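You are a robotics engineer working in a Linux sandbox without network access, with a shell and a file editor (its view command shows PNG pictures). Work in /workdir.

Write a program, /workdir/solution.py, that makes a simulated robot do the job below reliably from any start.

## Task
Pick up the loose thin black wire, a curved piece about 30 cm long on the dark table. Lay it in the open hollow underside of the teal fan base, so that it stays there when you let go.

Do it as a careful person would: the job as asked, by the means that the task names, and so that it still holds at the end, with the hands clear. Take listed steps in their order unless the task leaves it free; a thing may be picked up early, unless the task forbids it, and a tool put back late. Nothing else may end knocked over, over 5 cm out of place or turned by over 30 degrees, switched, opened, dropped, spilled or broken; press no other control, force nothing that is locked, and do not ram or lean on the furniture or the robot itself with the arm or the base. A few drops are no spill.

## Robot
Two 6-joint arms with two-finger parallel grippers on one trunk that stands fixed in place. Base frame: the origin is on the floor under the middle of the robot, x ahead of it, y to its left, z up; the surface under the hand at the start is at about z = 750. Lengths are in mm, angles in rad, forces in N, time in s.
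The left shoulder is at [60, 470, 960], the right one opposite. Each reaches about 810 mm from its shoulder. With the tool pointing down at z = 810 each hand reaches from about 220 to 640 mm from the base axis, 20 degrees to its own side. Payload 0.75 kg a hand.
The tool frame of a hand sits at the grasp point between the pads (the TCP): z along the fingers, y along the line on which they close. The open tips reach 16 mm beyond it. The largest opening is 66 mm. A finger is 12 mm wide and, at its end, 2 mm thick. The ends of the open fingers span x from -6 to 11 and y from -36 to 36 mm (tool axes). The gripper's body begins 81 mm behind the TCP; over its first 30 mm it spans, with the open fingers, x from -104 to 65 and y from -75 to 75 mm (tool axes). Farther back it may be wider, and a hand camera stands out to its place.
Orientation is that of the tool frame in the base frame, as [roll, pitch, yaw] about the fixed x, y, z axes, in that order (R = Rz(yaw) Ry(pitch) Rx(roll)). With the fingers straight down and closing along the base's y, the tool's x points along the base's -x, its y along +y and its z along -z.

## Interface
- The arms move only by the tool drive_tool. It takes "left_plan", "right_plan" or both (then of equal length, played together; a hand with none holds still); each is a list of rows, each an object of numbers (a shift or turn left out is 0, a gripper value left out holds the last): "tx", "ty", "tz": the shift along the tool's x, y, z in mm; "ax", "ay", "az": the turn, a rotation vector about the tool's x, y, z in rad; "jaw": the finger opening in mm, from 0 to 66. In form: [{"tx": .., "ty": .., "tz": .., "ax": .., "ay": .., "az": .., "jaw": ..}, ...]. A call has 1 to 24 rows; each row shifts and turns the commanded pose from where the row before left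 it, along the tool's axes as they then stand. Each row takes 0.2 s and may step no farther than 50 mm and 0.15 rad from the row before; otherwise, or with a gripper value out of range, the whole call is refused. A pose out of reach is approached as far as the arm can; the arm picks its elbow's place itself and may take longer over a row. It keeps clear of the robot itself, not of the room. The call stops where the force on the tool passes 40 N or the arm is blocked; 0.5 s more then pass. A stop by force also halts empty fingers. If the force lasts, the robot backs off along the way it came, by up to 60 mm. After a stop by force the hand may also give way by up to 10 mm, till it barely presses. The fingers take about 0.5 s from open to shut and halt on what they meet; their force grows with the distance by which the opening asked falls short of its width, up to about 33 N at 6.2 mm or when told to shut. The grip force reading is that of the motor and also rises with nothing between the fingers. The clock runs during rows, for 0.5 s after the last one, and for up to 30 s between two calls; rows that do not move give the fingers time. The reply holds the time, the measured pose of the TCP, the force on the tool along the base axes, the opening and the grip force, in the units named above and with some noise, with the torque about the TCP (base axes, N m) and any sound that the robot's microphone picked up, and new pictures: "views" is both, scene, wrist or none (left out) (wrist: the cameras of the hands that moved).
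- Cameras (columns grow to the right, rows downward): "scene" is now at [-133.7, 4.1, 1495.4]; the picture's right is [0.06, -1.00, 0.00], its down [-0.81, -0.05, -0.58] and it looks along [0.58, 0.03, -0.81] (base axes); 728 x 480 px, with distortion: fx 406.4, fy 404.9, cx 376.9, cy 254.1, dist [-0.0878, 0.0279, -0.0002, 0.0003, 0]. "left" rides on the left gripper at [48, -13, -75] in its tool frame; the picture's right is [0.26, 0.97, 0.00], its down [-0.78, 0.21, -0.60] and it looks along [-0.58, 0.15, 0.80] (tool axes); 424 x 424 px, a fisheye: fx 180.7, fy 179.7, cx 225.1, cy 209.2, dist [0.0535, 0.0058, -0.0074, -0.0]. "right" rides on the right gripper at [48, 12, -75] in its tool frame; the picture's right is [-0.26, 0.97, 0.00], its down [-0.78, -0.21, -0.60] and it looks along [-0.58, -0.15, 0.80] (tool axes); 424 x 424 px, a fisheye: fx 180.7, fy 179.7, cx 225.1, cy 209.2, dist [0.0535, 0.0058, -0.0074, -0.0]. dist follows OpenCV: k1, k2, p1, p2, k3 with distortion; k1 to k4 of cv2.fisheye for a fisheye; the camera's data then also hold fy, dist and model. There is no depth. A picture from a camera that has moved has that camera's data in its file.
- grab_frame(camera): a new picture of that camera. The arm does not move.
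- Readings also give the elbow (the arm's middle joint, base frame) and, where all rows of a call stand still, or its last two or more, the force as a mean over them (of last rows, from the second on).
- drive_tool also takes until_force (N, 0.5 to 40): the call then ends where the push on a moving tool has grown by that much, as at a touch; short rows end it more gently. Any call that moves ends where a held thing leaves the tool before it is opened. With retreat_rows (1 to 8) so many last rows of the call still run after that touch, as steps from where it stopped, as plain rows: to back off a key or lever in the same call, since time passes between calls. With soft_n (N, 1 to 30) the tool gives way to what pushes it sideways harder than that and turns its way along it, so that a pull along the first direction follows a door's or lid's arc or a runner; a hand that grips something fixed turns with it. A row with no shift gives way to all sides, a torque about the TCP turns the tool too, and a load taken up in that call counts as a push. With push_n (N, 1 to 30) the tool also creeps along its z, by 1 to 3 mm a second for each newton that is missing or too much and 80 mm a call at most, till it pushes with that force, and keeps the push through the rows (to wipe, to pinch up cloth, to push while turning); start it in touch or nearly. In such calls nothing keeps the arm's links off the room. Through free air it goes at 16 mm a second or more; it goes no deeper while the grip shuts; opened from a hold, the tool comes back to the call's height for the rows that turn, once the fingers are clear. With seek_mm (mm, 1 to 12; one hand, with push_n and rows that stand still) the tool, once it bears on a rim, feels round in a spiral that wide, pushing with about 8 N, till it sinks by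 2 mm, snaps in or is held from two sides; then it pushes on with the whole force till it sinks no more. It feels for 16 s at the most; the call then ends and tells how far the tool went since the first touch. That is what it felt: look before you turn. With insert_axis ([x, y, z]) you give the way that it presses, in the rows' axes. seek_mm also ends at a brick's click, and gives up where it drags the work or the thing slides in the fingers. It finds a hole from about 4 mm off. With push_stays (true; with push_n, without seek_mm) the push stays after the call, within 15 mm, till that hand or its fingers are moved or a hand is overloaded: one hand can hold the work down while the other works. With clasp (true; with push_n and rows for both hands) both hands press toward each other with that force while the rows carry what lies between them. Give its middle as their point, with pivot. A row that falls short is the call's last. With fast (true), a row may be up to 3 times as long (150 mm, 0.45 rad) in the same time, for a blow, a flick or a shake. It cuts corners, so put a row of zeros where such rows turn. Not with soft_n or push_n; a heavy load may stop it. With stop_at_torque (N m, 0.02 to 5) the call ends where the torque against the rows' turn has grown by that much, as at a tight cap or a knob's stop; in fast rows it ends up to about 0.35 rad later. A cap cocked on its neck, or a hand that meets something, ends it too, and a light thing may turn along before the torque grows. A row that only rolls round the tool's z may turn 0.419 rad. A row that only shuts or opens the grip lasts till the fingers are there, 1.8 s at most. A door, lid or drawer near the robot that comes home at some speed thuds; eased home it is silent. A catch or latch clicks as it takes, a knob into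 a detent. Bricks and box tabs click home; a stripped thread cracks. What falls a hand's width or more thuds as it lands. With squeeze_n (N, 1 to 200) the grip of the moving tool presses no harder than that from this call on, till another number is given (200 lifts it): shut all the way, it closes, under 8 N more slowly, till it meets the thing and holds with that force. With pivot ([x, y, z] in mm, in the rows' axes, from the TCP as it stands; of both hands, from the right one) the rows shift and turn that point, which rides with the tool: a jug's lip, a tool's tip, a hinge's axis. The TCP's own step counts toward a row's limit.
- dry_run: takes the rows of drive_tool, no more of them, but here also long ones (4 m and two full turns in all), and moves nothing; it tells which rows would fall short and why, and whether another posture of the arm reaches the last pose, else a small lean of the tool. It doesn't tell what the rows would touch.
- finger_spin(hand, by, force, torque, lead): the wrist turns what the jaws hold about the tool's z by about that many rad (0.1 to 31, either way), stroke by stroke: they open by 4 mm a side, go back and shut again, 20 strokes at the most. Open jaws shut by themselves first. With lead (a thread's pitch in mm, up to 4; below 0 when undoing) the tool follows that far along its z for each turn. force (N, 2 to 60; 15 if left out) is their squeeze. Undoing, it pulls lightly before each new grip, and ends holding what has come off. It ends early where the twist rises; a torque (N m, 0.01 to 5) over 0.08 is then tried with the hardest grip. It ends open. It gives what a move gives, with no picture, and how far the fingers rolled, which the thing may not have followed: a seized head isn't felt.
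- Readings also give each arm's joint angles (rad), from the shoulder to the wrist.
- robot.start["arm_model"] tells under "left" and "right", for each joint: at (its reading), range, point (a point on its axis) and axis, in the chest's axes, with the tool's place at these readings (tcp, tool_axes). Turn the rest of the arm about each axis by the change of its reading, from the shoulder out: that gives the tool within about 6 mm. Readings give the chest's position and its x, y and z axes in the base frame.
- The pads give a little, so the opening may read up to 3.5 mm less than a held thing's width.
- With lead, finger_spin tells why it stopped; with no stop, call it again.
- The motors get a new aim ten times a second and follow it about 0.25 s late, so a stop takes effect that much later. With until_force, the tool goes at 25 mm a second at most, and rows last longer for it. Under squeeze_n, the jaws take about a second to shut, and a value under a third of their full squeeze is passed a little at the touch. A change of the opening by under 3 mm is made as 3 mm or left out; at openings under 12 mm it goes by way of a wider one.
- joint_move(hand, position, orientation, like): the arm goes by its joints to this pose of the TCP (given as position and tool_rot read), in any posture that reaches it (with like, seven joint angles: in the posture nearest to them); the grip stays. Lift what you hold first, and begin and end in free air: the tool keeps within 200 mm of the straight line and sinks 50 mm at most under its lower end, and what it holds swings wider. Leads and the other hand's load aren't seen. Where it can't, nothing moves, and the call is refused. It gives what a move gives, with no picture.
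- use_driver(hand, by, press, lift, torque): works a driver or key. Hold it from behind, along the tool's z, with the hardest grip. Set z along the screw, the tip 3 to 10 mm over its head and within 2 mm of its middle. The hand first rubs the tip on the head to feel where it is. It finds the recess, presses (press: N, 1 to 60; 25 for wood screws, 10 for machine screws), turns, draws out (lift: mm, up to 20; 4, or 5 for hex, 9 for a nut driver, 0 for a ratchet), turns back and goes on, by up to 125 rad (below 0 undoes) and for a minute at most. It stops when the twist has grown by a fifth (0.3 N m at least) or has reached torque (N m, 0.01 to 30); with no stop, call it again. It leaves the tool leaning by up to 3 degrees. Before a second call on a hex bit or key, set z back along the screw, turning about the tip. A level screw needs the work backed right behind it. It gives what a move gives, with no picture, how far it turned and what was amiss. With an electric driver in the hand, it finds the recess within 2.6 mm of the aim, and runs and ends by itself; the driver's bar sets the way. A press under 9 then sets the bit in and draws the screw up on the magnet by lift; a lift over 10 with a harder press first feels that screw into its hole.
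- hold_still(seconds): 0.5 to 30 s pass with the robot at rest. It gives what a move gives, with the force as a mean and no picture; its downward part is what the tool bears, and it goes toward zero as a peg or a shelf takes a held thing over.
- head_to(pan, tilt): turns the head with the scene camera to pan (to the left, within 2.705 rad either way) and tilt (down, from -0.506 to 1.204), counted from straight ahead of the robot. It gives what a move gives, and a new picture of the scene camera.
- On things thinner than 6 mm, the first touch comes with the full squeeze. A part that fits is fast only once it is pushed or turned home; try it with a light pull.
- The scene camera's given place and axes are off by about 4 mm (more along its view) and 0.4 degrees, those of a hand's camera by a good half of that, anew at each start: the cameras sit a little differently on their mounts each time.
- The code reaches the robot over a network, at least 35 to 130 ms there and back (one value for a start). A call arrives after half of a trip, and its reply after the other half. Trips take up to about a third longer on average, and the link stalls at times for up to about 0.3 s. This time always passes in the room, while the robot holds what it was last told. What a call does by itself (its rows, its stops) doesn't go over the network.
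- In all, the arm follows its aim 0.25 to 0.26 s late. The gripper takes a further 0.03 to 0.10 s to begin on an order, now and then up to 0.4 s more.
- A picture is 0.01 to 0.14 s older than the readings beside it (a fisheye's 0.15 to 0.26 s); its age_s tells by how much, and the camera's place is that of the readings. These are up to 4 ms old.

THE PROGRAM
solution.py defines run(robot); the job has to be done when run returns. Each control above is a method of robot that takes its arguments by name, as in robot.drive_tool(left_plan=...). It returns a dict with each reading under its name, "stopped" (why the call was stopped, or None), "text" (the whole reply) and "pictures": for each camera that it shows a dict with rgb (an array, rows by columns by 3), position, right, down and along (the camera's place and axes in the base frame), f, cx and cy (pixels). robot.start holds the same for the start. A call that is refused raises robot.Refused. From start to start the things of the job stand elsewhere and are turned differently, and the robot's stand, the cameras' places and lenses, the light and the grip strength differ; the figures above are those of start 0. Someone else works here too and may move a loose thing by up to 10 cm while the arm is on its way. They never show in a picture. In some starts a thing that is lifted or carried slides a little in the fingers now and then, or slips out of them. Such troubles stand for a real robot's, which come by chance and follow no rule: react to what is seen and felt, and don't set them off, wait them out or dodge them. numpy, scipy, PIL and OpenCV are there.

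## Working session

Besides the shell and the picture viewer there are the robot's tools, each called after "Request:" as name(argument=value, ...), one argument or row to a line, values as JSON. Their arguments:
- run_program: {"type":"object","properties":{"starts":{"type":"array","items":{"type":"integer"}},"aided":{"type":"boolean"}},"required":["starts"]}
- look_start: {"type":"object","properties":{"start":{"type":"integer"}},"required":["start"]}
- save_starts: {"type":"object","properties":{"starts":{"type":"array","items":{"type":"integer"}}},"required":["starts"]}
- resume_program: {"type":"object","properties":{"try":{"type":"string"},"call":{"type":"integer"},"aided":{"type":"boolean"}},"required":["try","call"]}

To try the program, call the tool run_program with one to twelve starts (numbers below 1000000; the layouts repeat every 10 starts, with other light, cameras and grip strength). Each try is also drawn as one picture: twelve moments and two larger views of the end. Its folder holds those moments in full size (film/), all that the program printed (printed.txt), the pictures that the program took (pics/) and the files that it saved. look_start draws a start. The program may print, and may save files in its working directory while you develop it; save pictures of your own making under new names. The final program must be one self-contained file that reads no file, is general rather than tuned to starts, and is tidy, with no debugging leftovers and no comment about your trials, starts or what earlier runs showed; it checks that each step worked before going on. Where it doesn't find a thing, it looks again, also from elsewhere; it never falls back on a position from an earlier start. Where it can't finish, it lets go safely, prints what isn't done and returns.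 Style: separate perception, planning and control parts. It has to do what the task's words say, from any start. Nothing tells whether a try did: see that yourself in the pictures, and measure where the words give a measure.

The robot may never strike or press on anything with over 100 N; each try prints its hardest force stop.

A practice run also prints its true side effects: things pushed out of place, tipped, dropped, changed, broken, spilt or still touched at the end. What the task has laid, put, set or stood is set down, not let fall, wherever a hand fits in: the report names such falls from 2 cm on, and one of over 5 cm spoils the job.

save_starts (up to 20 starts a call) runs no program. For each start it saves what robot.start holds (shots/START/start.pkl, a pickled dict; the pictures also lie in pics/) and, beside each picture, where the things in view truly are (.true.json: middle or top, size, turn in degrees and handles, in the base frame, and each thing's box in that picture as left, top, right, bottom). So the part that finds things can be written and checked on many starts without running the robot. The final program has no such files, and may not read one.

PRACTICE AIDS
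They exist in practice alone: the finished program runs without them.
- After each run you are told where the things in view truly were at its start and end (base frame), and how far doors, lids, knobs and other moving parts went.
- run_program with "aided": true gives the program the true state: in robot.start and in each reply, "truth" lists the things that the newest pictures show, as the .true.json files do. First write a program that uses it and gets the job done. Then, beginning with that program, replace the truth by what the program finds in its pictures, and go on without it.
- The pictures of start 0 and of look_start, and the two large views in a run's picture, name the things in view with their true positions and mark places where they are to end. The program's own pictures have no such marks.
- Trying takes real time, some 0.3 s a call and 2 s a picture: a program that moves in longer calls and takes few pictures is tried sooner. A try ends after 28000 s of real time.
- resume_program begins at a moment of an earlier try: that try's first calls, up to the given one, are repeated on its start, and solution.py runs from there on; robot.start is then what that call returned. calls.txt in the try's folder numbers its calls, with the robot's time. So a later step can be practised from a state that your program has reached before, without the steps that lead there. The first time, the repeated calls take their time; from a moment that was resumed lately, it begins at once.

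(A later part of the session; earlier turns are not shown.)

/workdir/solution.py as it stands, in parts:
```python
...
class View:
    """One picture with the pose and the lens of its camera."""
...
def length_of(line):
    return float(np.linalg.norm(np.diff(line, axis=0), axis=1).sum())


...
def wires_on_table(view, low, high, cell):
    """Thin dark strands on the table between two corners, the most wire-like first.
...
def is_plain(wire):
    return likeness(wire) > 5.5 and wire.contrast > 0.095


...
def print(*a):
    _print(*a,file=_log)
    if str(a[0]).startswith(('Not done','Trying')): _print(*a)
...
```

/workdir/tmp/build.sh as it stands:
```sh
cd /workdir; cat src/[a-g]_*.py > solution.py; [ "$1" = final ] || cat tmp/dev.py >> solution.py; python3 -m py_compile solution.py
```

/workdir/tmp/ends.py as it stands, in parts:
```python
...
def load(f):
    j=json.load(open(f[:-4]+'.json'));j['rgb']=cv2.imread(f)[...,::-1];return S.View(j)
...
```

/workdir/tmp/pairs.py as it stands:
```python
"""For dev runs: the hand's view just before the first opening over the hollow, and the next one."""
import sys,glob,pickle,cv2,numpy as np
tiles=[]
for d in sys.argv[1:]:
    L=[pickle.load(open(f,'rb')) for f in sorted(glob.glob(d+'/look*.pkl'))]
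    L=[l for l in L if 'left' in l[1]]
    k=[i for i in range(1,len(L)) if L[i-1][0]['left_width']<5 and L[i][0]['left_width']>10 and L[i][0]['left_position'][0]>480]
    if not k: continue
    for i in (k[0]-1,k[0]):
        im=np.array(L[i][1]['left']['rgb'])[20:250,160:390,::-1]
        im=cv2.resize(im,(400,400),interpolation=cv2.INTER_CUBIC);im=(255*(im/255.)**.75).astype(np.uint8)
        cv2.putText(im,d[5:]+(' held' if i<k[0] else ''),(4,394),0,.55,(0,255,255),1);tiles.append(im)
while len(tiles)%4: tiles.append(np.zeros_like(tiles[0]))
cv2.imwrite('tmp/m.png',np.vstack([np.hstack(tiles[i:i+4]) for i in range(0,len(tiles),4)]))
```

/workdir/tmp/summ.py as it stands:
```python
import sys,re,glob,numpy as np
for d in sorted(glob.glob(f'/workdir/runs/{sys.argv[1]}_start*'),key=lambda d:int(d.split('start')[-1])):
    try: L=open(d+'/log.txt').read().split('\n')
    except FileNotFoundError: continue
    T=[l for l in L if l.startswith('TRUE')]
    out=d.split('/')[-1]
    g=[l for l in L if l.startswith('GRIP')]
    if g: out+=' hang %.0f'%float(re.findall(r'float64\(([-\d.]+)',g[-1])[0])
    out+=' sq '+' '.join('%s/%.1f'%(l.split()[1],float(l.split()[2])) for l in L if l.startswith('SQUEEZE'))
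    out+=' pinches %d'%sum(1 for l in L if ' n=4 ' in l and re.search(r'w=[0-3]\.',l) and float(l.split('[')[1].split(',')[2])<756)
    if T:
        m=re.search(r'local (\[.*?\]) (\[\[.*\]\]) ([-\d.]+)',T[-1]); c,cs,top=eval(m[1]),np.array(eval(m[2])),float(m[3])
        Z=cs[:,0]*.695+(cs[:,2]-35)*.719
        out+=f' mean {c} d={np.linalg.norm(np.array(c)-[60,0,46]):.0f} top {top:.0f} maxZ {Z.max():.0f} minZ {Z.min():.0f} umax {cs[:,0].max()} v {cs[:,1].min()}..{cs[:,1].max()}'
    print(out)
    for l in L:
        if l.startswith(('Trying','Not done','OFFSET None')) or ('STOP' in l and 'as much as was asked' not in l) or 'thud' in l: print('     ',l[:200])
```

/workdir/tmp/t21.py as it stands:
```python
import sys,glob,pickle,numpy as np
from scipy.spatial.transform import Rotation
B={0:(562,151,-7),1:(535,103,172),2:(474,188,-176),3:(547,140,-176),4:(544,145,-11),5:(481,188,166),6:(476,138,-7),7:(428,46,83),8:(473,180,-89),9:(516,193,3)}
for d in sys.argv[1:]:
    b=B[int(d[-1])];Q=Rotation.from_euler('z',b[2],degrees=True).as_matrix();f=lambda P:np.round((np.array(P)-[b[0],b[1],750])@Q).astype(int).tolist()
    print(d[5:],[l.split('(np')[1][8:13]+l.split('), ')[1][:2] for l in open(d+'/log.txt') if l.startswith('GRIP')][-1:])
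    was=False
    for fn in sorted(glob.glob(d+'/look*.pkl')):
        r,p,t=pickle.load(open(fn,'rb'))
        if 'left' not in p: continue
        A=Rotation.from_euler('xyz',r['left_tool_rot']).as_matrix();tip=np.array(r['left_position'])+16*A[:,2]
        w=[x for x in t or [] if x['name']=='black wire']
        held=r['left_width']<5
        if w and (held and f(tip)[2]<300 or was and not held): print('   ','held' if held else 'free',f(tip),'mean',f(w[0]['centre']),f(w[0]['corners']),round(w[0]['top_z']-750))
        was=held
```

Request:
run_program(
  starts=[104,100,44,50,54,74,84,94,10,14,20,24],
  aided=true,
)

```text
start 104: the program ran to its end; ended at 129 s after 83 calls; force stops 0; side effects: none; picture: runs/027_start104/film.png
truly, at the start (base frame, mm): black wire middle [250.0, 233.0, 751.0]; fan base middle [544.0, 145.0, 785.0], turned -11.0 degrees; front cover middle [628.0, -94.0, 765.0], turned -74.0 degrees
truly, at the end (base frame, mm): black wire middle [672.0, 140.0, 776.0]; fan base middle [544.0, 145.0, 785.0], turned -11.0 degrees; pliers middle [321.0, 642.0, 758.0], turned 0.0 degrees; insulating tape middle [490.0, 610.0, 759.0], turned -90.0 degrees; yellow screwdriver middle [574.0, -418.0, 758.0], turned -51.0 degrees; capacitor middle [619.0, -442.0, 761.0], turned -14.0 degrees; paint brush middle [560.0, 705.0, 757.0], turned 7.0 degrees
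truly, parts that move: low key slides from 0 (shut) to 6 (open) mm: -0 at the start, -0 to -0 on the way, -0 at the end; off key slides from 0 (shut) to 6 (open) mm: -0 at the start, -0 to -0 on the way, -0 at the end; medium key slides from 0 (shut) to 6 (open) mm: -0 at the start, -0 to -0 on the way, -0 at the end; high key slides from 0 (shut) to 6 (open) mm: -0 at the start, -0 to -0 on the way, -0 at the end

start 100: the program ran to its end; ended at 115 s after 75 calls; force stops 0; side effects: none; picture: runs/027_start100/film.png
truly, at the start (base frame, mm): black wire middle [250.0, 233.0, 751.0]; fan base middle [562.0, 151.0, 785.0], turned -7.0 degrees
truly, at the end (base frame, mm): black wire middle [679.0, 160.0, 779.0]; fan base middle [562.0, 151.0, 785.0], turned -7.0 degrees; pliers middle [321.0, 642.0, 758.0], turned 0.0 degrees; insulating tape middle [490.0, 610.0, 759.0], turned -90.0 degrees; yellow screwdriver middle [574.0, -418.0, 758.0], turned -51.0 degrees; capacitor middle [619.0, -442.0, 761.0], turned -14.0 degrees; paint brush middle [560.0, 705.0, 757.0], turned 7.0 degrees
truly, parts that move: low key slides from 0 (shut) to 6 (open) mm: -0 at the start, -0 to -0 on the way, -0 at the end; off key slides from 0 (shut) to 6 (open) mm: -0 at the start, -0 to -0 on the way, -0 at the end; medium key slides from 0 (shut) to 6 (open) mm: -0 at the start, -0 to -0 on the way, -0 at the end; high key slides from 0 (shut) to 6 (open) mm: -0 at the start, -0 to -0 on the way, -0 at the end

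start 44: the program ran to its end; ended at 117 s after 77 calls; force stops 0; side effects: none; picture: runs/027_start44/film.png
truly, at the start (base frame, mm): black wire middle [250.0, 233.0, 751.0]; fan base middle [544.0, 145.0, 785.0], turned -11.0 degrees; yellow screwdriver middle [574.0, -418.0, 758.0], turned -51.0 degrees; capacitor middle [619.0, -442.0, 761.0], turned -14.0 degrees; guard nut middle [703.0, -525.0, 757.0], turned -90.0 degrees; white motor lead middle [700.0, -334.0, 762.0]; yellow motor lead middle [698.0, -333.0, 758.0]; bottom plate middle [721.0, -642.0, 798.0], turned -83.0 degrees; rear guard middle [704.0, -687.0, 815.0], turned -90.0 degrees; pliers middle [321.0, 642.0, 758.0], turned 0.0 degrees; swing knob middle [616.0, -185.0, 758.0], turned -95.0 degrees
truly, at the end (base frame, mm): black wire middle [657.0, 131.0, 781.0]; fan base middle [544.0, 145.0, 785.0], turned -11.0 degrees; yellow screwdriver middle [574.0, -418.0, 758.0], turned -51.0 degrees; pliers middle [321.0, 642.0, 758.0], turned 0.0 degrees; capacitor middle [619.0, -442.0, 761.0], turned -14.0 degrees; insulating tape middle [490.0, 610.0, 759.0], turned -90.0 degrees; capacitor lead middle [679.0, -454.0, 755.0]; capacitor lead middle [678.0, -436.0, 755.0]; guard nut middle [703.0, -525.0, 757.0], turned -90.0 degrees; white motor lead middle [700.0, -334.0, 762.0]; yellow motor lead middle [698.0, -333.0, 758.0]; blue motor lead middle [700.0, -339.0, 754.0]; paint brush middle [560.0, 705.0, 757.0], turned 7.0 degrees; bottom plate middle [721.0, -642.0, 798.0], turned -83.0 degrees; rear guard middle [704.0, -687.0, 815.0], turned -90.0 degrees; swing knob middle [616.0, -185.0, 758.0], turned -95.0 degrees
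truly, parts that move: high key slides from 0 (shut) to 6 (open) mm: -0 at the start, -0 to -0 on the way, -0 at the end; off key slides from 0 (shut) to 6 (open) mm: -0 at the start, -0 to -0 on the way, -0 at the end; low key slides from 0 (shut) to 6 (open) mm: -0 at the start, -0 to -0 on the way, -0 at the end; medium key slides from 0 (shut) to 6 (open) mm: -0 at the start, -0 to -0 on the way, -0 at the end

start 50: the program ran to its end; ended at 94 s after 71 calls; force stops 0; side effects: none; picture: runs/027_start50/film.png
truly, at the start (base frame, mm): black wire middle [250.0, 233.0, 751.0]; fan base middle [562.0, 151.0, 785.0], turned -7.0 degrees; yellow screwdriver middle [574.0, -418.0, 758.0], turned -51.0 degrees; capacitor middle [619.0, -442.0, 761.0], turned -14.0 degrees; capacitor lead middle [678.0, -436.0, 755.0]; pliers middle [321.0, 642.0, 758.0], turned 0.0 degrees; insulating tape middle [490.0, 610.0, 759.0], turned -90.0 degrees; guard nut middle [703.0, -525.0, 757.0], turned -90.0 degrees; white motor lead middle [700.0, -334.0, 762.0]; yellow motor lead middle [698.0, -333.0, 758.0]; bottom plate middle [721.0, -642.0, 798.0], turned -83.0 degrees; rear guard middle [704.0, -687.0, 815.0], turned -90.0 degrees
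truly, at the end (base frame, mm): black wire middle [677.0, 156.0, 779.0]; fan base middle [562.0, 151.0, 785.0], turned -7.0 degrees; yellow screwdriver middle [574.0, -418.0, 758.0], turned -51.0 degrees; pliers middle [321.0, 642.0, 758.0], turned 0.0 degrees; capacitor middle [619.0, -442.0, 761.0], turned -14.0 degrees; insulating tape middle [490.0, 610.0, 759.0], turned -90.0 degrees; switch screw middle [656.0, -374.0, 752.0], turned -91.0 degrees; capacitor lead middle [679.0, -454.0, 755.0]; capacitor lead middle [678.0, -436.0, 755.0]; guard nut middle [703.0, -525.0, 757.0], turned -90.0 degrees; white motor lead middle [700.0, -334.0, 762.0]; yellow motor lead middle [698.0, -333.0, 758.0]; blue motor lead middle [700.0, -339.0, 754.0]; bottom plate middle [721.0, -642.0, 798.0], turned -83.0 degrees; paint brush middle [560.0, 705.0, 757.0], turned 7.0 degrees; rear guard middle [704.0, -687.0, 815.0], turned -90.0 degrees
truly, parts that move: low key slides from 0 (shut) to 6 (open) mm: -0 at the start, -0 to -0 on the way, -0 at the end; medium key slides from 0 (shut) to 6 (open) mm: -0 at the start, -0 to -0 on the way, -0 at the end; off key slides from 0 (shut) to 6 (open) mm: -0 at the start, -0 to -0 on the way, -0 at the end; high key slides from 0 (shut) to 6 (open) mm: -0 at the start, -0 to -0 on the way, -0 at the end

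start 54: the program ran to its end; ended at 111 s after 80 calls; force stops 0; side effects: none; picture: runs/027_start54/film.png
truly, at the start (base frame, mm): black wire middle [250.0, 233.0, 751.0]; fan base middle [544.0, 145.0, 785.0], turned -11.0 degrees; yellow screwdriver middle [574.0, -418.0, 758.0], turned -51.0 degrees; capacitor middle [619.0, -442.0, 761.0], turned -14.0 degrees; guard nut middle [703.0, -525.0, 757.0], turned -90.0 degrees; bottom plate middle [721.0, -642.0, 798.0], turned -83.0 degrees; rear guard middle [704.0, -687.0, 815.0], turned -90.0 degrees; swing knob middle [616.0, -185.0, 758.0], turned -95.0 degrees
truly, at the end (base frame, mm): black wire middle [649.0, 147.0, 782.0]; fan base middle [544.0, 145.0, 785.0], turned -11.0 degrees; yellow screwdriver middle [574.0, -418.0, 758.0], turned -51.0 degrees; pliers middle [321.0, 642.0, 758.0], turned 0.0 degrees; capacitor middle [619.0, -442.0, 761.0], turned -14.0 degrees; insulating tape middle [490.0, 610.0, 759.0], turned -90.0 degrees; switch screw middle [656.0, -374.0, 752.0], turned -91.0 degrees; capacitor lead middle [679.0, -454.0, 755.0]; capacitor lead middle [678.0, -436.0, 755.0]; guard nut middle [703.0, -525.0, 757.0], turned -90.0 degrees; white motor lead middle [700.0, -334.0, 762.0]; yellow motor lead middle [698.0, -333.0, 758.0]; paint brush middle [560.0, 705.0, 757.0], turned 7.0 degrees; blue motor lead middle [700.0, -339.0, 754.0]; bottom plate middle [721.0, -642.0, 798.0], turned -83.0 degrees; rear guard middle [704.0, -687.0, 815.0], turned -90.0 degrees
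truly, parts that move: off key slides from 0 (shut) to 6 (open) mm: -0 at the start, -0 to -0 on the way, -0 at the end; low key slides from 0 (shut) to 6 (open) mm: -0 at the start, -0 to -0 on the way, -0 at the end; medium key slides from 0 (shut) to 6 (open) mm: -0 at the start, -0 to -0 on the way, -0 at the end; high key slides from 0 (shut) to 6 (open) mm: -0 at the start, -0 to -0 on the way, -0 at the end

start 74: the program ran to its end; ended at 114 s after 71 calls; force stops 0; side effects: none; picture: runs/027_start74/film.png
truly, at the start (base frame, mm): black wire middle [250.0, 233.0, 751.0]; fan base middle [544.0, 145.0, 785.0], turned -11.0 degrees; insulating tape middle [490.0, 610.0, 759.0], turned -90.0 degrees; front cover middle [628.0, -94.0, 765.0], turned -74.0 degrees
truly, at the end (base frame, mm): black wire middle [659.0, 153.0, 775.0]; fan base middle [544.0, 145.0, 785.0], turned -11.0 degrees; pliers middle [321.0, 642.0, 758.0], turned 0.0 degrees; insulating tape middle [490.0, 610.0, 759.0], turned -90.0 degrees; yellow screwdriver middle [574.0, -418.0, 758.0], turned -51.0 degrees; capacitor middle [619.0, -442.0, 761.0], turned -14.0 degrees; paint brush middle [560.0, 705.0, 757.0], turned 7.0 degrees
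truly, parts that move: low key slides from 0 (shut) to 6 (open) mm: -0 at the start, -0 to -0 on the way, -0 at the end; off key slides from 0 (shut) to 6 (open) mm: -0 at the start, -0 to -0 on the way, -0 at the end; medium key slides from 0 (shut) to 6 (open) mm: -0 at the start, -0 to -0 on the way, -0 at the end; high key slides from 0 (shut) to 6 (open) mm: -0 at the start, -0 to -0 on the way, -0 at the end

start 84: the program ran to its end; ended at 106 s after 71 calls; force stops 0; side effects: none; picture: runs/027_start84/film.png
truly, at the start (base frame, mm): black wire middle [250.0, 233.0, 751.0]; fan base middle [544.0, 145.0, 785.0], turned -11.0 degrees; yellow screwdriver middle [574.0, -418.0, 758.0], turned -51.0 degrees; capacitor middle [619.0, -442.0, 761.0], turned -14.0 degrees; guard nut middle [703.0, -525.0, 757.0], turned -90.0 degrees; white motor lead middle [700.0, -334.0, 762.0]; bottom plate middle [721.0, -642.0, 798.0], turned -83.0 degrees; rear guard middle [704.0, -687.0, 815.0], turned -90.0 degrees; swing knob middle [616.0, -185.0, 758.0], turned -95.0 degrees
truly, at the end (base frame, mm): black wire middle [659.0, 143.0, 779.0]; fan base middle [544.0, 145.0, 785.0], turned -11.0 degrees; yellow screwdriver middle [574.0, -418.0, 758.0], turned -51.0 degrees; pliers middle [321.0, 642.0, 758.0], turned 0.0 degrees; capacitor middle [619.0, -442.0, 761.0], turned -14.0 degrees; insulating tape middle [490.0, 610.0, 759.0], turned -90.0 degrees; switch screw middle [656.0, -374.0, 752.0], turned -91.0 degrees; capacitor lead middle [679.0, -454.0, 755.0]; capacitor lead middle [678.0, -436.0, 755.0]; guard nut middle [703.0, -525.0, 757.0], turned -90.0 degrees; white motor lead middle [700.0, -334.0, 762.0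]; yellow motor lead middle [698.0, -333.0, 758.0]; blue motor lead middle [700.0, -339.0, 754.0]; paint brush middle [560.0, 705.0, 757.0], turned 7.0 degrees; bottom plate middle [721.0, -642.0, 798.0], turned -83.0 degrees; rear guard middle [704.0, -687.0, 815.0], turned -90.0 degrees
truly, parts that move: off key slides from 0 (shut) to 6 (open) mm: -0 at the start, -0 to -0 on the way, -0 at the end; low key slides from 0 (shut) to 6 (open) mm: -0 at the start, -0 to -0 on the way, -0 at the end; medium key slides from 0 (shut) to 6 (open) mm: -0 at the start, -0 to -0 on the way, -0 at the end; high key slides from 0 (shut) to 6 (open) mm: -0 at the start, -0 to -0 on the way, -0 at the end

start 94: the program ran to its end; ended at 147 s after 102 calls; force stops 0; side effects: none; picture: runs/027_start94/film.png
truly, at the start (base frame, mm): black wire middle [250.0, 233.0, 751.0]; fan base middle [544.0, 145.0, 785.0], turned -11.0 degrees; yellow screwdriver middle [574.0, -418.0, 758.0], turned -51.0 degrees; capacitor middle [619.0, -442.0, 761.0], turned -14.0 degrees; guard nut middle [703.0, -525.0, 757.0], turned -90.0 degrees; bottom plate middle [721.0, -642.0, 798.0], turned -83.0 degrees; rear guard middle [704.0, -687.0, 815.0], turned -90.0 degrees; swing knob middle [616.0, -185.0, 758.0], turned -95.0 degrees
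truly, at the end (base frame, mm): black wire middle [667.0, 146.0, 779.0]; fan base middle [544.0, 145.0, 785.0], turned -11.0 degrees; yellow screwdriver middle [574.0, -418.0, 758.0], turned -51.0 degrees; pliers middle [321.0, 642.0, 758.0], turned 0.0 degrees; capacitor middle [619.0, -442.0, 761.0], turned -14.0 degrees; insulating tape middle [490.0, 610.0, 759.0], turned -90.0 degrees; capacitor lead middle [679.0, -454.0, 755.0]; capacitor lead middle [678.0, -436.0, 755.0]; guard nut middle [703.0, -525.0, 757.0], turned -90.0 degrees; white motor lead middle [700.0, -334.0, 762.0]; yellow motor lead middle [698.0, -333.0, 758.0]; blue motor lead middle [700.0, -339.0, 754.0]; paint brush middle [560.0, 705.0, 757.0], turned 7.0 degrees; bottom plate middle [721.0, -642.0, 798.0], turned -83.0 degrees; rear guard middle [704.0, -687.0, 815.0], turned -90.0 degrees; swing knob middle [616.0, -185.0, 758.0], turned -95.0 degrees
truly, parts that move: off key slides from 0 (shut) to 6 (open) mm: -0 at the start, -0 to -0 on the way, -0 at the end; low key slides from 0 (shut) to 6 (open) mm: -0 at the start, -0 to -0 on the way, -0 at the end; medium key slides from 0 (shut) to 6 (open) mm: -0 at the start, -0 to -0 on the way, -0 at the end; high key slides from 0 (shut) to 6 (open) mm: -0 at the start, -0 to -0 on the way, -0 at the end

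start 10: the program ran to its end; ended at 94 s after 65 calls; force stops 0; side effects: none; picture: runs/027_start10/film.png
truly, at the start (base frame, mm): black wire middle [250.0, 233.0, 751.0]; fan base middle [562.0, 151.0, 785.0], turned -7.0 degrees; yellow screwdriver middle [574.0, -418.0, 758.0], turned -51.0 degrees; capacitor middle [619.0, -442.0, 761.0], turned -14.0 degrees; pliers middle [321.0, 642.0, 758.0], turned 0.0 degrees; insulating tape middle [490.0, 610.0, 759.0], turned -90.0 degrees; guard nut middle [703.0, -525.0, 757.0], turned -90.0 degrees; white motor lead middle [700.0, -334.0, 762.0]; yellow motor lead middle [698.0, -333.0, 758.0]; blue motor lead middle [700.0, -339.0, 754.0]; bottom plate middle [721.0, -642.0, 798.0], turned -83.0 degrees; rear guard middle [704.0, -687.0, 815.0], turned -90.0 degrees
truly, at the end (base frame, mm): black wire middle [658.0, 165.0, 776.0]; fan base middle [562.0, 151.0, 785.0], turned -7.0 degrees; yellow screwdriver middle [574.0, -418.0, 758.0], turned -51.0 degrees; pliers middle [321.0, 642.0, 758.0], turned 0.0 degrees; capacitor middle [619.0, -442.0, 761.0], turned -14.0 degrees; insulating tape middle [490.0, 610.0, 759.0], turned -90.0 degrees; capacitor lead middle [678.0, -436.0, 755.0]; guard nut middle [703.0, -525.0, 757.0], turned -90.0 degrees; white motor lead middle [700.0, -334.0, 762.0]; yellow motor lead middle [698.0, -333.0, 758.0]; blue motor lead middle [700.0, -339.0, 754.0]; bottom plate middle [721.0, -642.0, 798.0], turned -83.0 degrees; paint brush middle [560.0, 705.0, 757.0], turned 7.0 degrees; rear guard middle [704.0, -687.0, 815.0], turned -90.0 degrees; swing knob middle [616.0, -185.0, 758.0], turned -95.0 degrees
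truly, parts that move: low key slides from 0 (shut) to 6 (open) mm: -0 at the start, -0 to -0 on the way, -0 at the end; off key slides from 0 (shut) to 6 (open) mm: -0 at the start, -0 to -0 on the way, -0 at the end; medium key slides from 0 (shut) to 6 (open) mm: -0 at the start, -0 to -0 on the way, -0 at the end; high key slides from 0 (shut) to 6 (open) mm: -0 at the start, -0 to -0 on the way, -0 at the end

start 14: the program ran to its end; ended at 107 s after 71 calls; force stops 0; side effects: none; picture: runs/027_start14/film.png
truly, at the start (base frame, mm): black wire middle [250.0, 233.0, 751.0]; fan base middle [544.0, 145.0, 785.0], turned -11.0 degrees; pliers middle [321.0, 642.0, 758.0], turned 0.0 degrees; insulating tape middle [490.0, 610.0, 759.0], turned -90.0 degrees; front cover middle [628.0, -94.0, 765.0], turned -74.0 degrees
truly, at the end (base frame, mm): black wire middle [668.0, 153.0, 779.0]; fan base middle [544.0, 145.0, 785.0], turned -11.0 degrees; pliers middle [321.0, 642.0, 758.0], turned 0.0 degrees; insulating tape middle [490.0, 610.0, 759.0], turned -90.0 degrees; yellow screwdriver middle [574.0, -418.0, 758.0], turned -51.0 degrees; capacitor middle [619.0, -442.0, 761.0], turned -14.0 degrees; paint brush middle [560.0, 705.0, 757.0], turned 7.0 degrees
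truly, parts that move: off key slides from 0 (shut) to 6 (open) mm: -0 at the start, -0 to -0 on the way, -0 at the end; low key slides from 0 (shut) to 6 (open) mm: -0 at the start, -0 to -0 on the way, -0 at the end; medium key slides from 0 (shut) to 6 (open) mm: -0 at the start, -0 to -0 on the way, -0 at the end; high key slides from 0 (shut) to 6 (open) mm: -0 at the start, -0 to -0 on the way, -0 at the end

start 20: the program ran to its end; ended at 93 s after 69 calls; force stops 0; side effects: none; picture: runs/027_start20/film.png
truly, at the start (base frame, mm): black wire middle [250.0, 233.0, 751.0]; fan base middle [562.0, 151.0, 785.0], turned -7.0 degrees; yellow screwdriver middle [574.0, -418.0, 758.0], turned -51.0 degrees; capacitor middle [619.0, -442.0, 761.0], turned -14.0 degrees; pliers middle [321.0, 642.0, 758.0], turned 0.0 degrees; insulating tape middle [490.0, 610.0, 759.0], turned -90.0 degrees; guard nut middle [703.0, -525.0, 757.0], turned -90.0 degrees; bottom plate middle [721.0, -642.0, 798.0], turned -83.0 degrees; rear guard middle [704.0, -687.0, 815.0], turned -90.0 degrees
truly, at the end (base frame, mm): black wire middle [659.0, 151.0, 777.0]; fan base middle [562.0, 151.0, 785.0], turned -7.0 degrees; yellow screwdriver middle [574.0, -418.0, 758.0], turned -51.0 degrees; pliers middle [321.0, 642.0, 758.0], turned 0.0 degrees; capacitor middle [619.0, -442.0, 761.0], turned -14.0 degrees; insulating tape middle [490.0, 610.0, 759.0], turned -90.0 degrees; switch screw middle [656.0, -374.0, 752.0], turned -91.0 degrees; capacitor lead middle [679.0, -454.0, 755.0]; capacitor lead middle [678.0, -436.0, 755.0]; guard nut middle [703.0, -525.0, 757.0], turned -90.0 degrees; white motor lead middle [700.0, -334.0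, 762.0]; yellow motor lead middle [698.0, -333.0, 758.0]; blue motor lead middle [700.0, -339.0, 754.0]; bottom plate middle [721.0, -642.0, 798.0], turned -83.0 degrees; paint brush middle [560.0, 705.0, 757.0], turned 7.0 degrees; rear guard middle [704.0, -687.0, 815.0], turned -90.0 degrees
truly, parts that move: high key slides from 0 (shut) to 6 (open) mm: -0 at the start, -0 to -0 on the way, -0 at the end; low key slides from 0 (shut) to 6 (open) mm: -0 at the start, -0 to -0 on the way, -0 at the end; medium key slides from 0 (shut) to 6 (open) mm: -0 at the start, -0 to -0 on the way, -0 at the end; off key slides from 0 (shut) to 6 (open) mm: -0 at the start, -0 to -0 on the way, -0 at the end

start 24: the program ran to its end; ended at 126 s after 85 calls; force stops 0; side effects: none; picture: runs/027_start24/film.png
truly, at the start (base frame, mm): black wire middle [250.0, 233.0, 751.0]; fan base middle [544.0, 145.0, 785.0], turned -11.0 degrees; yellow screwdriver middle [574.0, -418.0, 758.0], turned -51.0 degrees; capacitor middle [619.0, -442.0, 761.0], turned -14.0 degrees; guard nut middle [703.0, -525.0, 757.0], turned -90.0 degrees; white motor lead middle [700.0, -334.0, 762.0]; yellow motor lead middle [698.0, -333.0, 758.0]; bottom plate middle [721.0, -642.0, 798.0], turned -83.0 degrees; rear guard middle [704.0, -687.0, 815.0], turned -90.0 degrees; swing knob middle [616.0, -185.0, 758.0], turned -95.0 degrees
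truly, at the end (base frame, mm): black wire middle [666.0, 156.0, 773.0]; fan base middle [544.0, 145.0, 785.0], turned -11.0 degrees; yellow screwdriver middle [574.0, -418.0, 758.0], turned -51.0 degrees; pliers middle [321.0, 642.0, 758.0], turned 0.0 degrees; capacitor middle [619.0, -442.0, 761.0], turned -14.0 degrees; insulating tape middle [490.0, 610.0, 759.0], turned -90.0 degrees; capacitor lead middle [679.0, -454.0, 755.0]; capacitor lead middle [678.0, -436.0, 755.0]; guard nut middle [703.0, -525.0, 757.0], turned -90.0 degrees; white motor lead middle [700.0, -334.0, 762.0]; yellow motor lead middle [698.0, -333.0, 758.0]; blue motor lead middle [700.0, -339.0, 754.0]; paint brush middle [560.0, 705.0, 757.0], turned 7.0 degrees; bottom plate middle [721.0, -642.0, 798.0], turned -83.0 degrees; rear guard middle [704.0, -687.0, 815.0], turned -90.0 degrees; swing knob middle [616.0, -185.0, 758.0], turned -95.0 degrees
truly, parts that move: high key slides from 0 (shut) to 6 (open) mm: -0 at the start, -0 to -0 on the way, -0 at the end; off key slides from 0 (shut) to 6 (open) mm: -0 at the start, -0 to -0 on the way, -0 at the end; low key slides from 0 (shut) to 6 (open) mm: -0 at the start, -0 to -0 on the way, -0 at the end; medium key slides from 0 (shut) to 6 (open) mm: -0 at the start, -0 to -0 on the way, -0 at the end
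```

```bash
cd /workdir && cp tmp/final_v1.py solution.py; python3 tmp/summ.py 027 | cut -c1-150; python3 tmp/t21.py runs/027_start{104,100,24,14}; python3 tmp/pairs.py runs/027_start{104,100,24,14,44,94,10,74}
```

```text
027_start10 hang 189 sq  pinches 1 mean [94, 26, 26] d=47 top 70 maxZ 79 minZ 51 umax 138 v -45..50
027_start14 hang 176 sq  pinches 3 mean [120, 32, 29] d=70 top 68 maxZ 97 minZ 69 umax 175 v -32..62
027_start20 hang 250 sq  pinches 1 mean [96, 12, 27] d=42 top 53 maxZ 76 minZ 51 umax 135 v -41..60
      OFFSET None
027_start24 hang 195 sq  pinches 4 mean [118, 34, 23] d=71 top 57 maxZ 94 minZ 54 umax 171 v -32..62
027_start44 hang 208 sq  pinches 4 mean [114, 8, 31] d=57 top 70 maxZ 92 minZ 50 umax 167 v -51..47
        t=70.8 l n=19 [385.91, 286.18, 1107.46, -0.19, 0.15, 0.72] F=[4.8, -2.4, 6.5] w=1.4 g=3.1 STOP stopped in row 7 (left hand): the held thing le
027_start50 hang 189 sq  pinches 2 mean [114, 19, 29] d=60 top 63 maxZ 89 minZ 51 umax 163 v -39..49
027_start54 hang 184 sq  pinches 2 mean [103, 22, 32] d=50 top 65 maxZ 74 minZ 52 umax 125 v -36..55
027_start74 hang 194 sq  pinches 3 mean [111, 30, 25] d=63 top 59 maxZ 94 minZ 51 umax 171 v -34..58
027_start84 hang 231 sq  pinches 2 mean [113, 20, 29] d=59 top 52 maxZ 87 minZ 51 umax 161 v -33..69
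      OFFSET None
027_start94 hang 183 sq  pinches 5 mean [121, 24, 29] d=68 top 70 maxZ 85 minZ 69 umax 157 v -38..53
027_start100 hang 183 sq  pinches 4 mean [115, 23, 29] d=62 top 63 maxZ 88 minZ 52 umax 158 v -31..47
027_start104 hang 170 sq  pinches 7 mean [127, 20, 26] d=73 top 57 maxZ 94 minZ 75 umax 167 v -34..57
027_start104 ['(170.1)']
    held [71, 0, 298] mean [89, 13, 216] [[100, 18, 143], [78, 18, 218], [74, 3, 289], [112, -13, 140]] 295
    held [97, -3, 232] mean [113, 4, 148] [[135, -29, 75], [104, 11, 153], [100, 0, 221], [135, -29, 75]] 228
    held [114, -5, 95] mean [136, 21, 37] [[169, -35, 8], [133, 59, 30], [116, 21, 64], [169, -35, 8]] 92
    free [133, 3, 139] mean [127, 20, 26] [[164, 15, 7], [117, 57, 30], [90, -15, 53], [167, -34, 3]] 57
027_start100 ['(183.1)']
    held [86, 4, 245] mean [100, 1, 166] [[102, -39, 82], [105, 7, 185], [86, 2, 244], [102, -39, 82]] 247
    held [110, -1, 94] mean [125, 20, 40] [[134, -36, 26], [144, 46, 19], [107, 44, 36], [134, -36, 26]] 96
    free [129, 5, 150] mean [115, 23, 29] [[158, 6, 1], [142, 47, 20], [71, 4, 59], [98, -31, 12]] 63
027_start24 ['(194.1)']
    held [98, -4, 252] mean [111, 1, 170] [[121, -38, 82], [104, 10, 161], [97, -2, 241], [121, -38, 82]] 251
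    held [118, 0, 92] mean [131, 24, 38] [[129, -39, 23], [143, 52, 22], [117, 49, 45], [129, -39, 23]] 92
    free [137, 0, 151] mean [118, 34, 23] [[171, 16, 1], [113, 62, 18], [66, 31, 46], [106, -32, 8]] 57
027_start14 ['(176.1)']
    held [93, -5, 239] mean [109, 2, 157] [[124, 2, 101], [103, 11, 150], [113, -37, 68], [113, -37, 68]] 238
    held [109, 0, 88] mean [128, 28, 37] [[128, -34, 22], [144, 52, 20], [114, 53, 45], [128, -34, 22]] 87
    free [132, 0, 145] mean [120, 32, 29] [[175, 21, 1], [114, 62, 26], [78, 15, 62], [117, -32, 18]] 68
```

View /workdir/tmp/m.png

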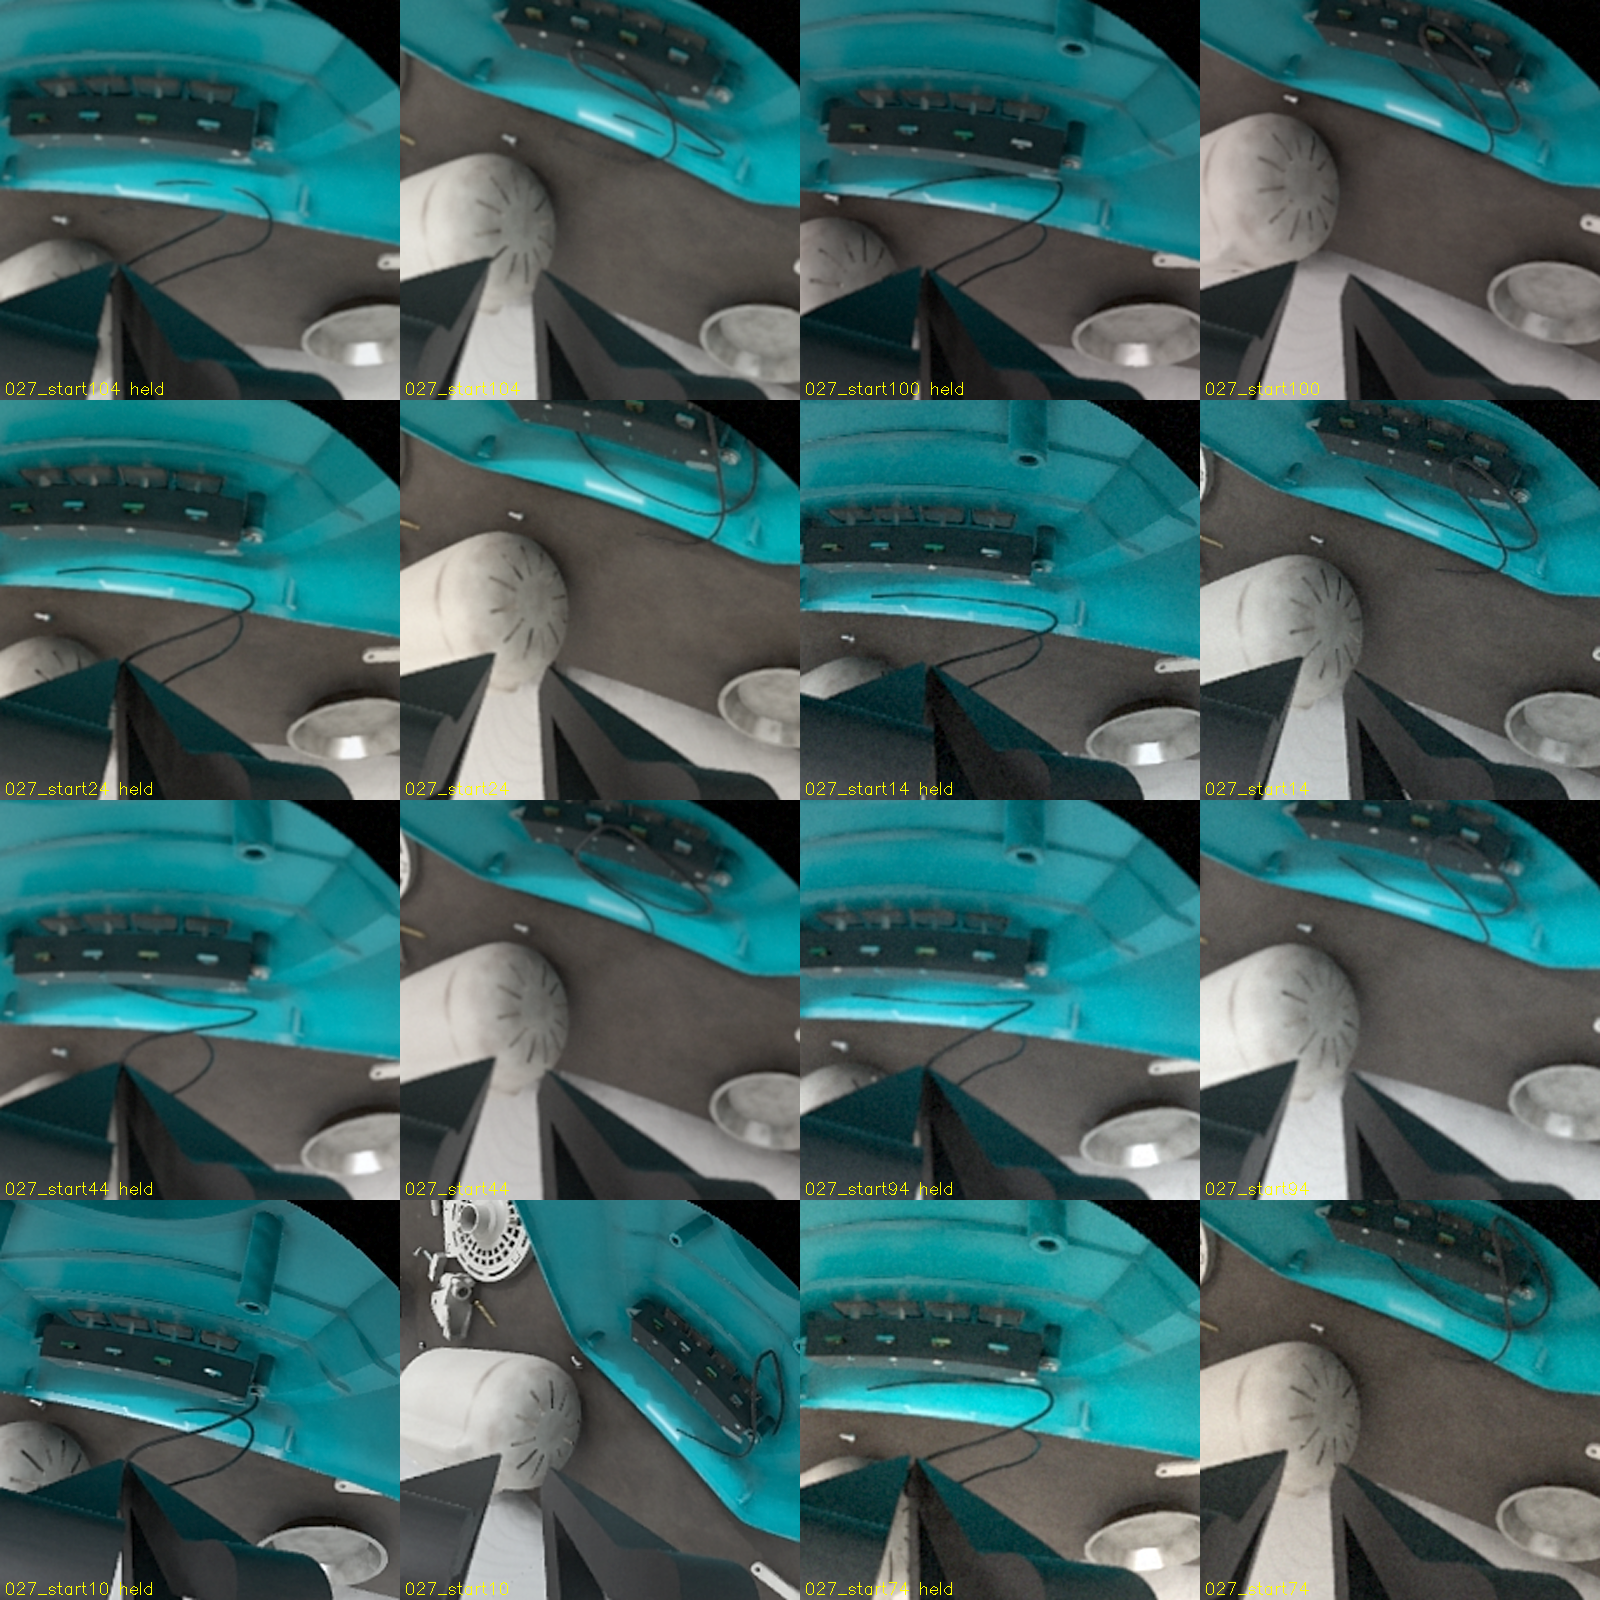

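```bash
cd /workdir && export OMP_NUM_THREADS=1 OPENBLAS_NUM_THREADS=1 && cp tmp/src_v4/e_plan.py src/e_plan.py && echo >> src/e_plan.py && sh tmp/build.sh final && cmp solution.py tmp/final_v1.py; cat > tmp/t22.py <<'E'
import sys,glob,pickle,re,numpy as np,importlib.util,cv2
spec=importlib.util.spec_from_file_location('s','tmp/final_v1.py');S=importlib.util.module_from_spec(spec);spec.loader.exec_module(S)
np.set_printoptions(suppress=True,linewidth=200)
im=np.full((600,900,3),255,np.uint8);out=[]
for n,d in enumerate(sorted(glob.glob('runs/02[037]_start*'))):
    best=None
    for fn in sorted(glob.glob(d+'/look*.pkl'))[:5]:
        r,p,t=pickle.load(open(fn,'rb'))
        if 'left' not in p or r['left_width']<60: continue
        v=S.View(p['left'])
        ws=S.wires_on_table(v,np.array([150.,0]),np.array([450.,500]),1.2)
        for w in ws[:1]:
            if S.length_of(w.line)>300 and S.is_plain(w): best=w
    if best is not None:
        L=best.line[:,:2];L=L if L[0,1]<L[-1,1] else L[::-1]
        out.append(L);print(d[5:],round(S.length_of(L)),L[0].round(),L[-1].round(),end='; ')
        cv2.polylines(im,[((L-L.mean(0))[:,::-1]*[-2.5,-2.5]+[450,300]).astype(np.int32)],False,(0,0,0),1)
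    if len(out)>=10: break
pickle.dump(out,open('tmp/shapes.pkl','wb'));cv2.imwrite('tmp/m.png',im)
E
python3 tmp/t22.py
```

```text
020_start70 330 [285. 136.] [310. 367.]; 020_start72 314 [333. 121.] [359. 353.]; 020_start74 336 [288. 124.] [327. 354.]; 020_start76 348 [301. 102.] [333. 336.]; 020_start77 354 [283.  88.] [309. 330.]; 020_start79 329 [288. 199.] [337. 419.]; 020_start80 348 [292. 143.] [315. 377.]; 020_start84 341 [290. 135.] [323. 366.]; 020_start90 329 [286. 137.] [310. 369.]; 020_start94 341 [298. 131.] [316. 363.]; 
```

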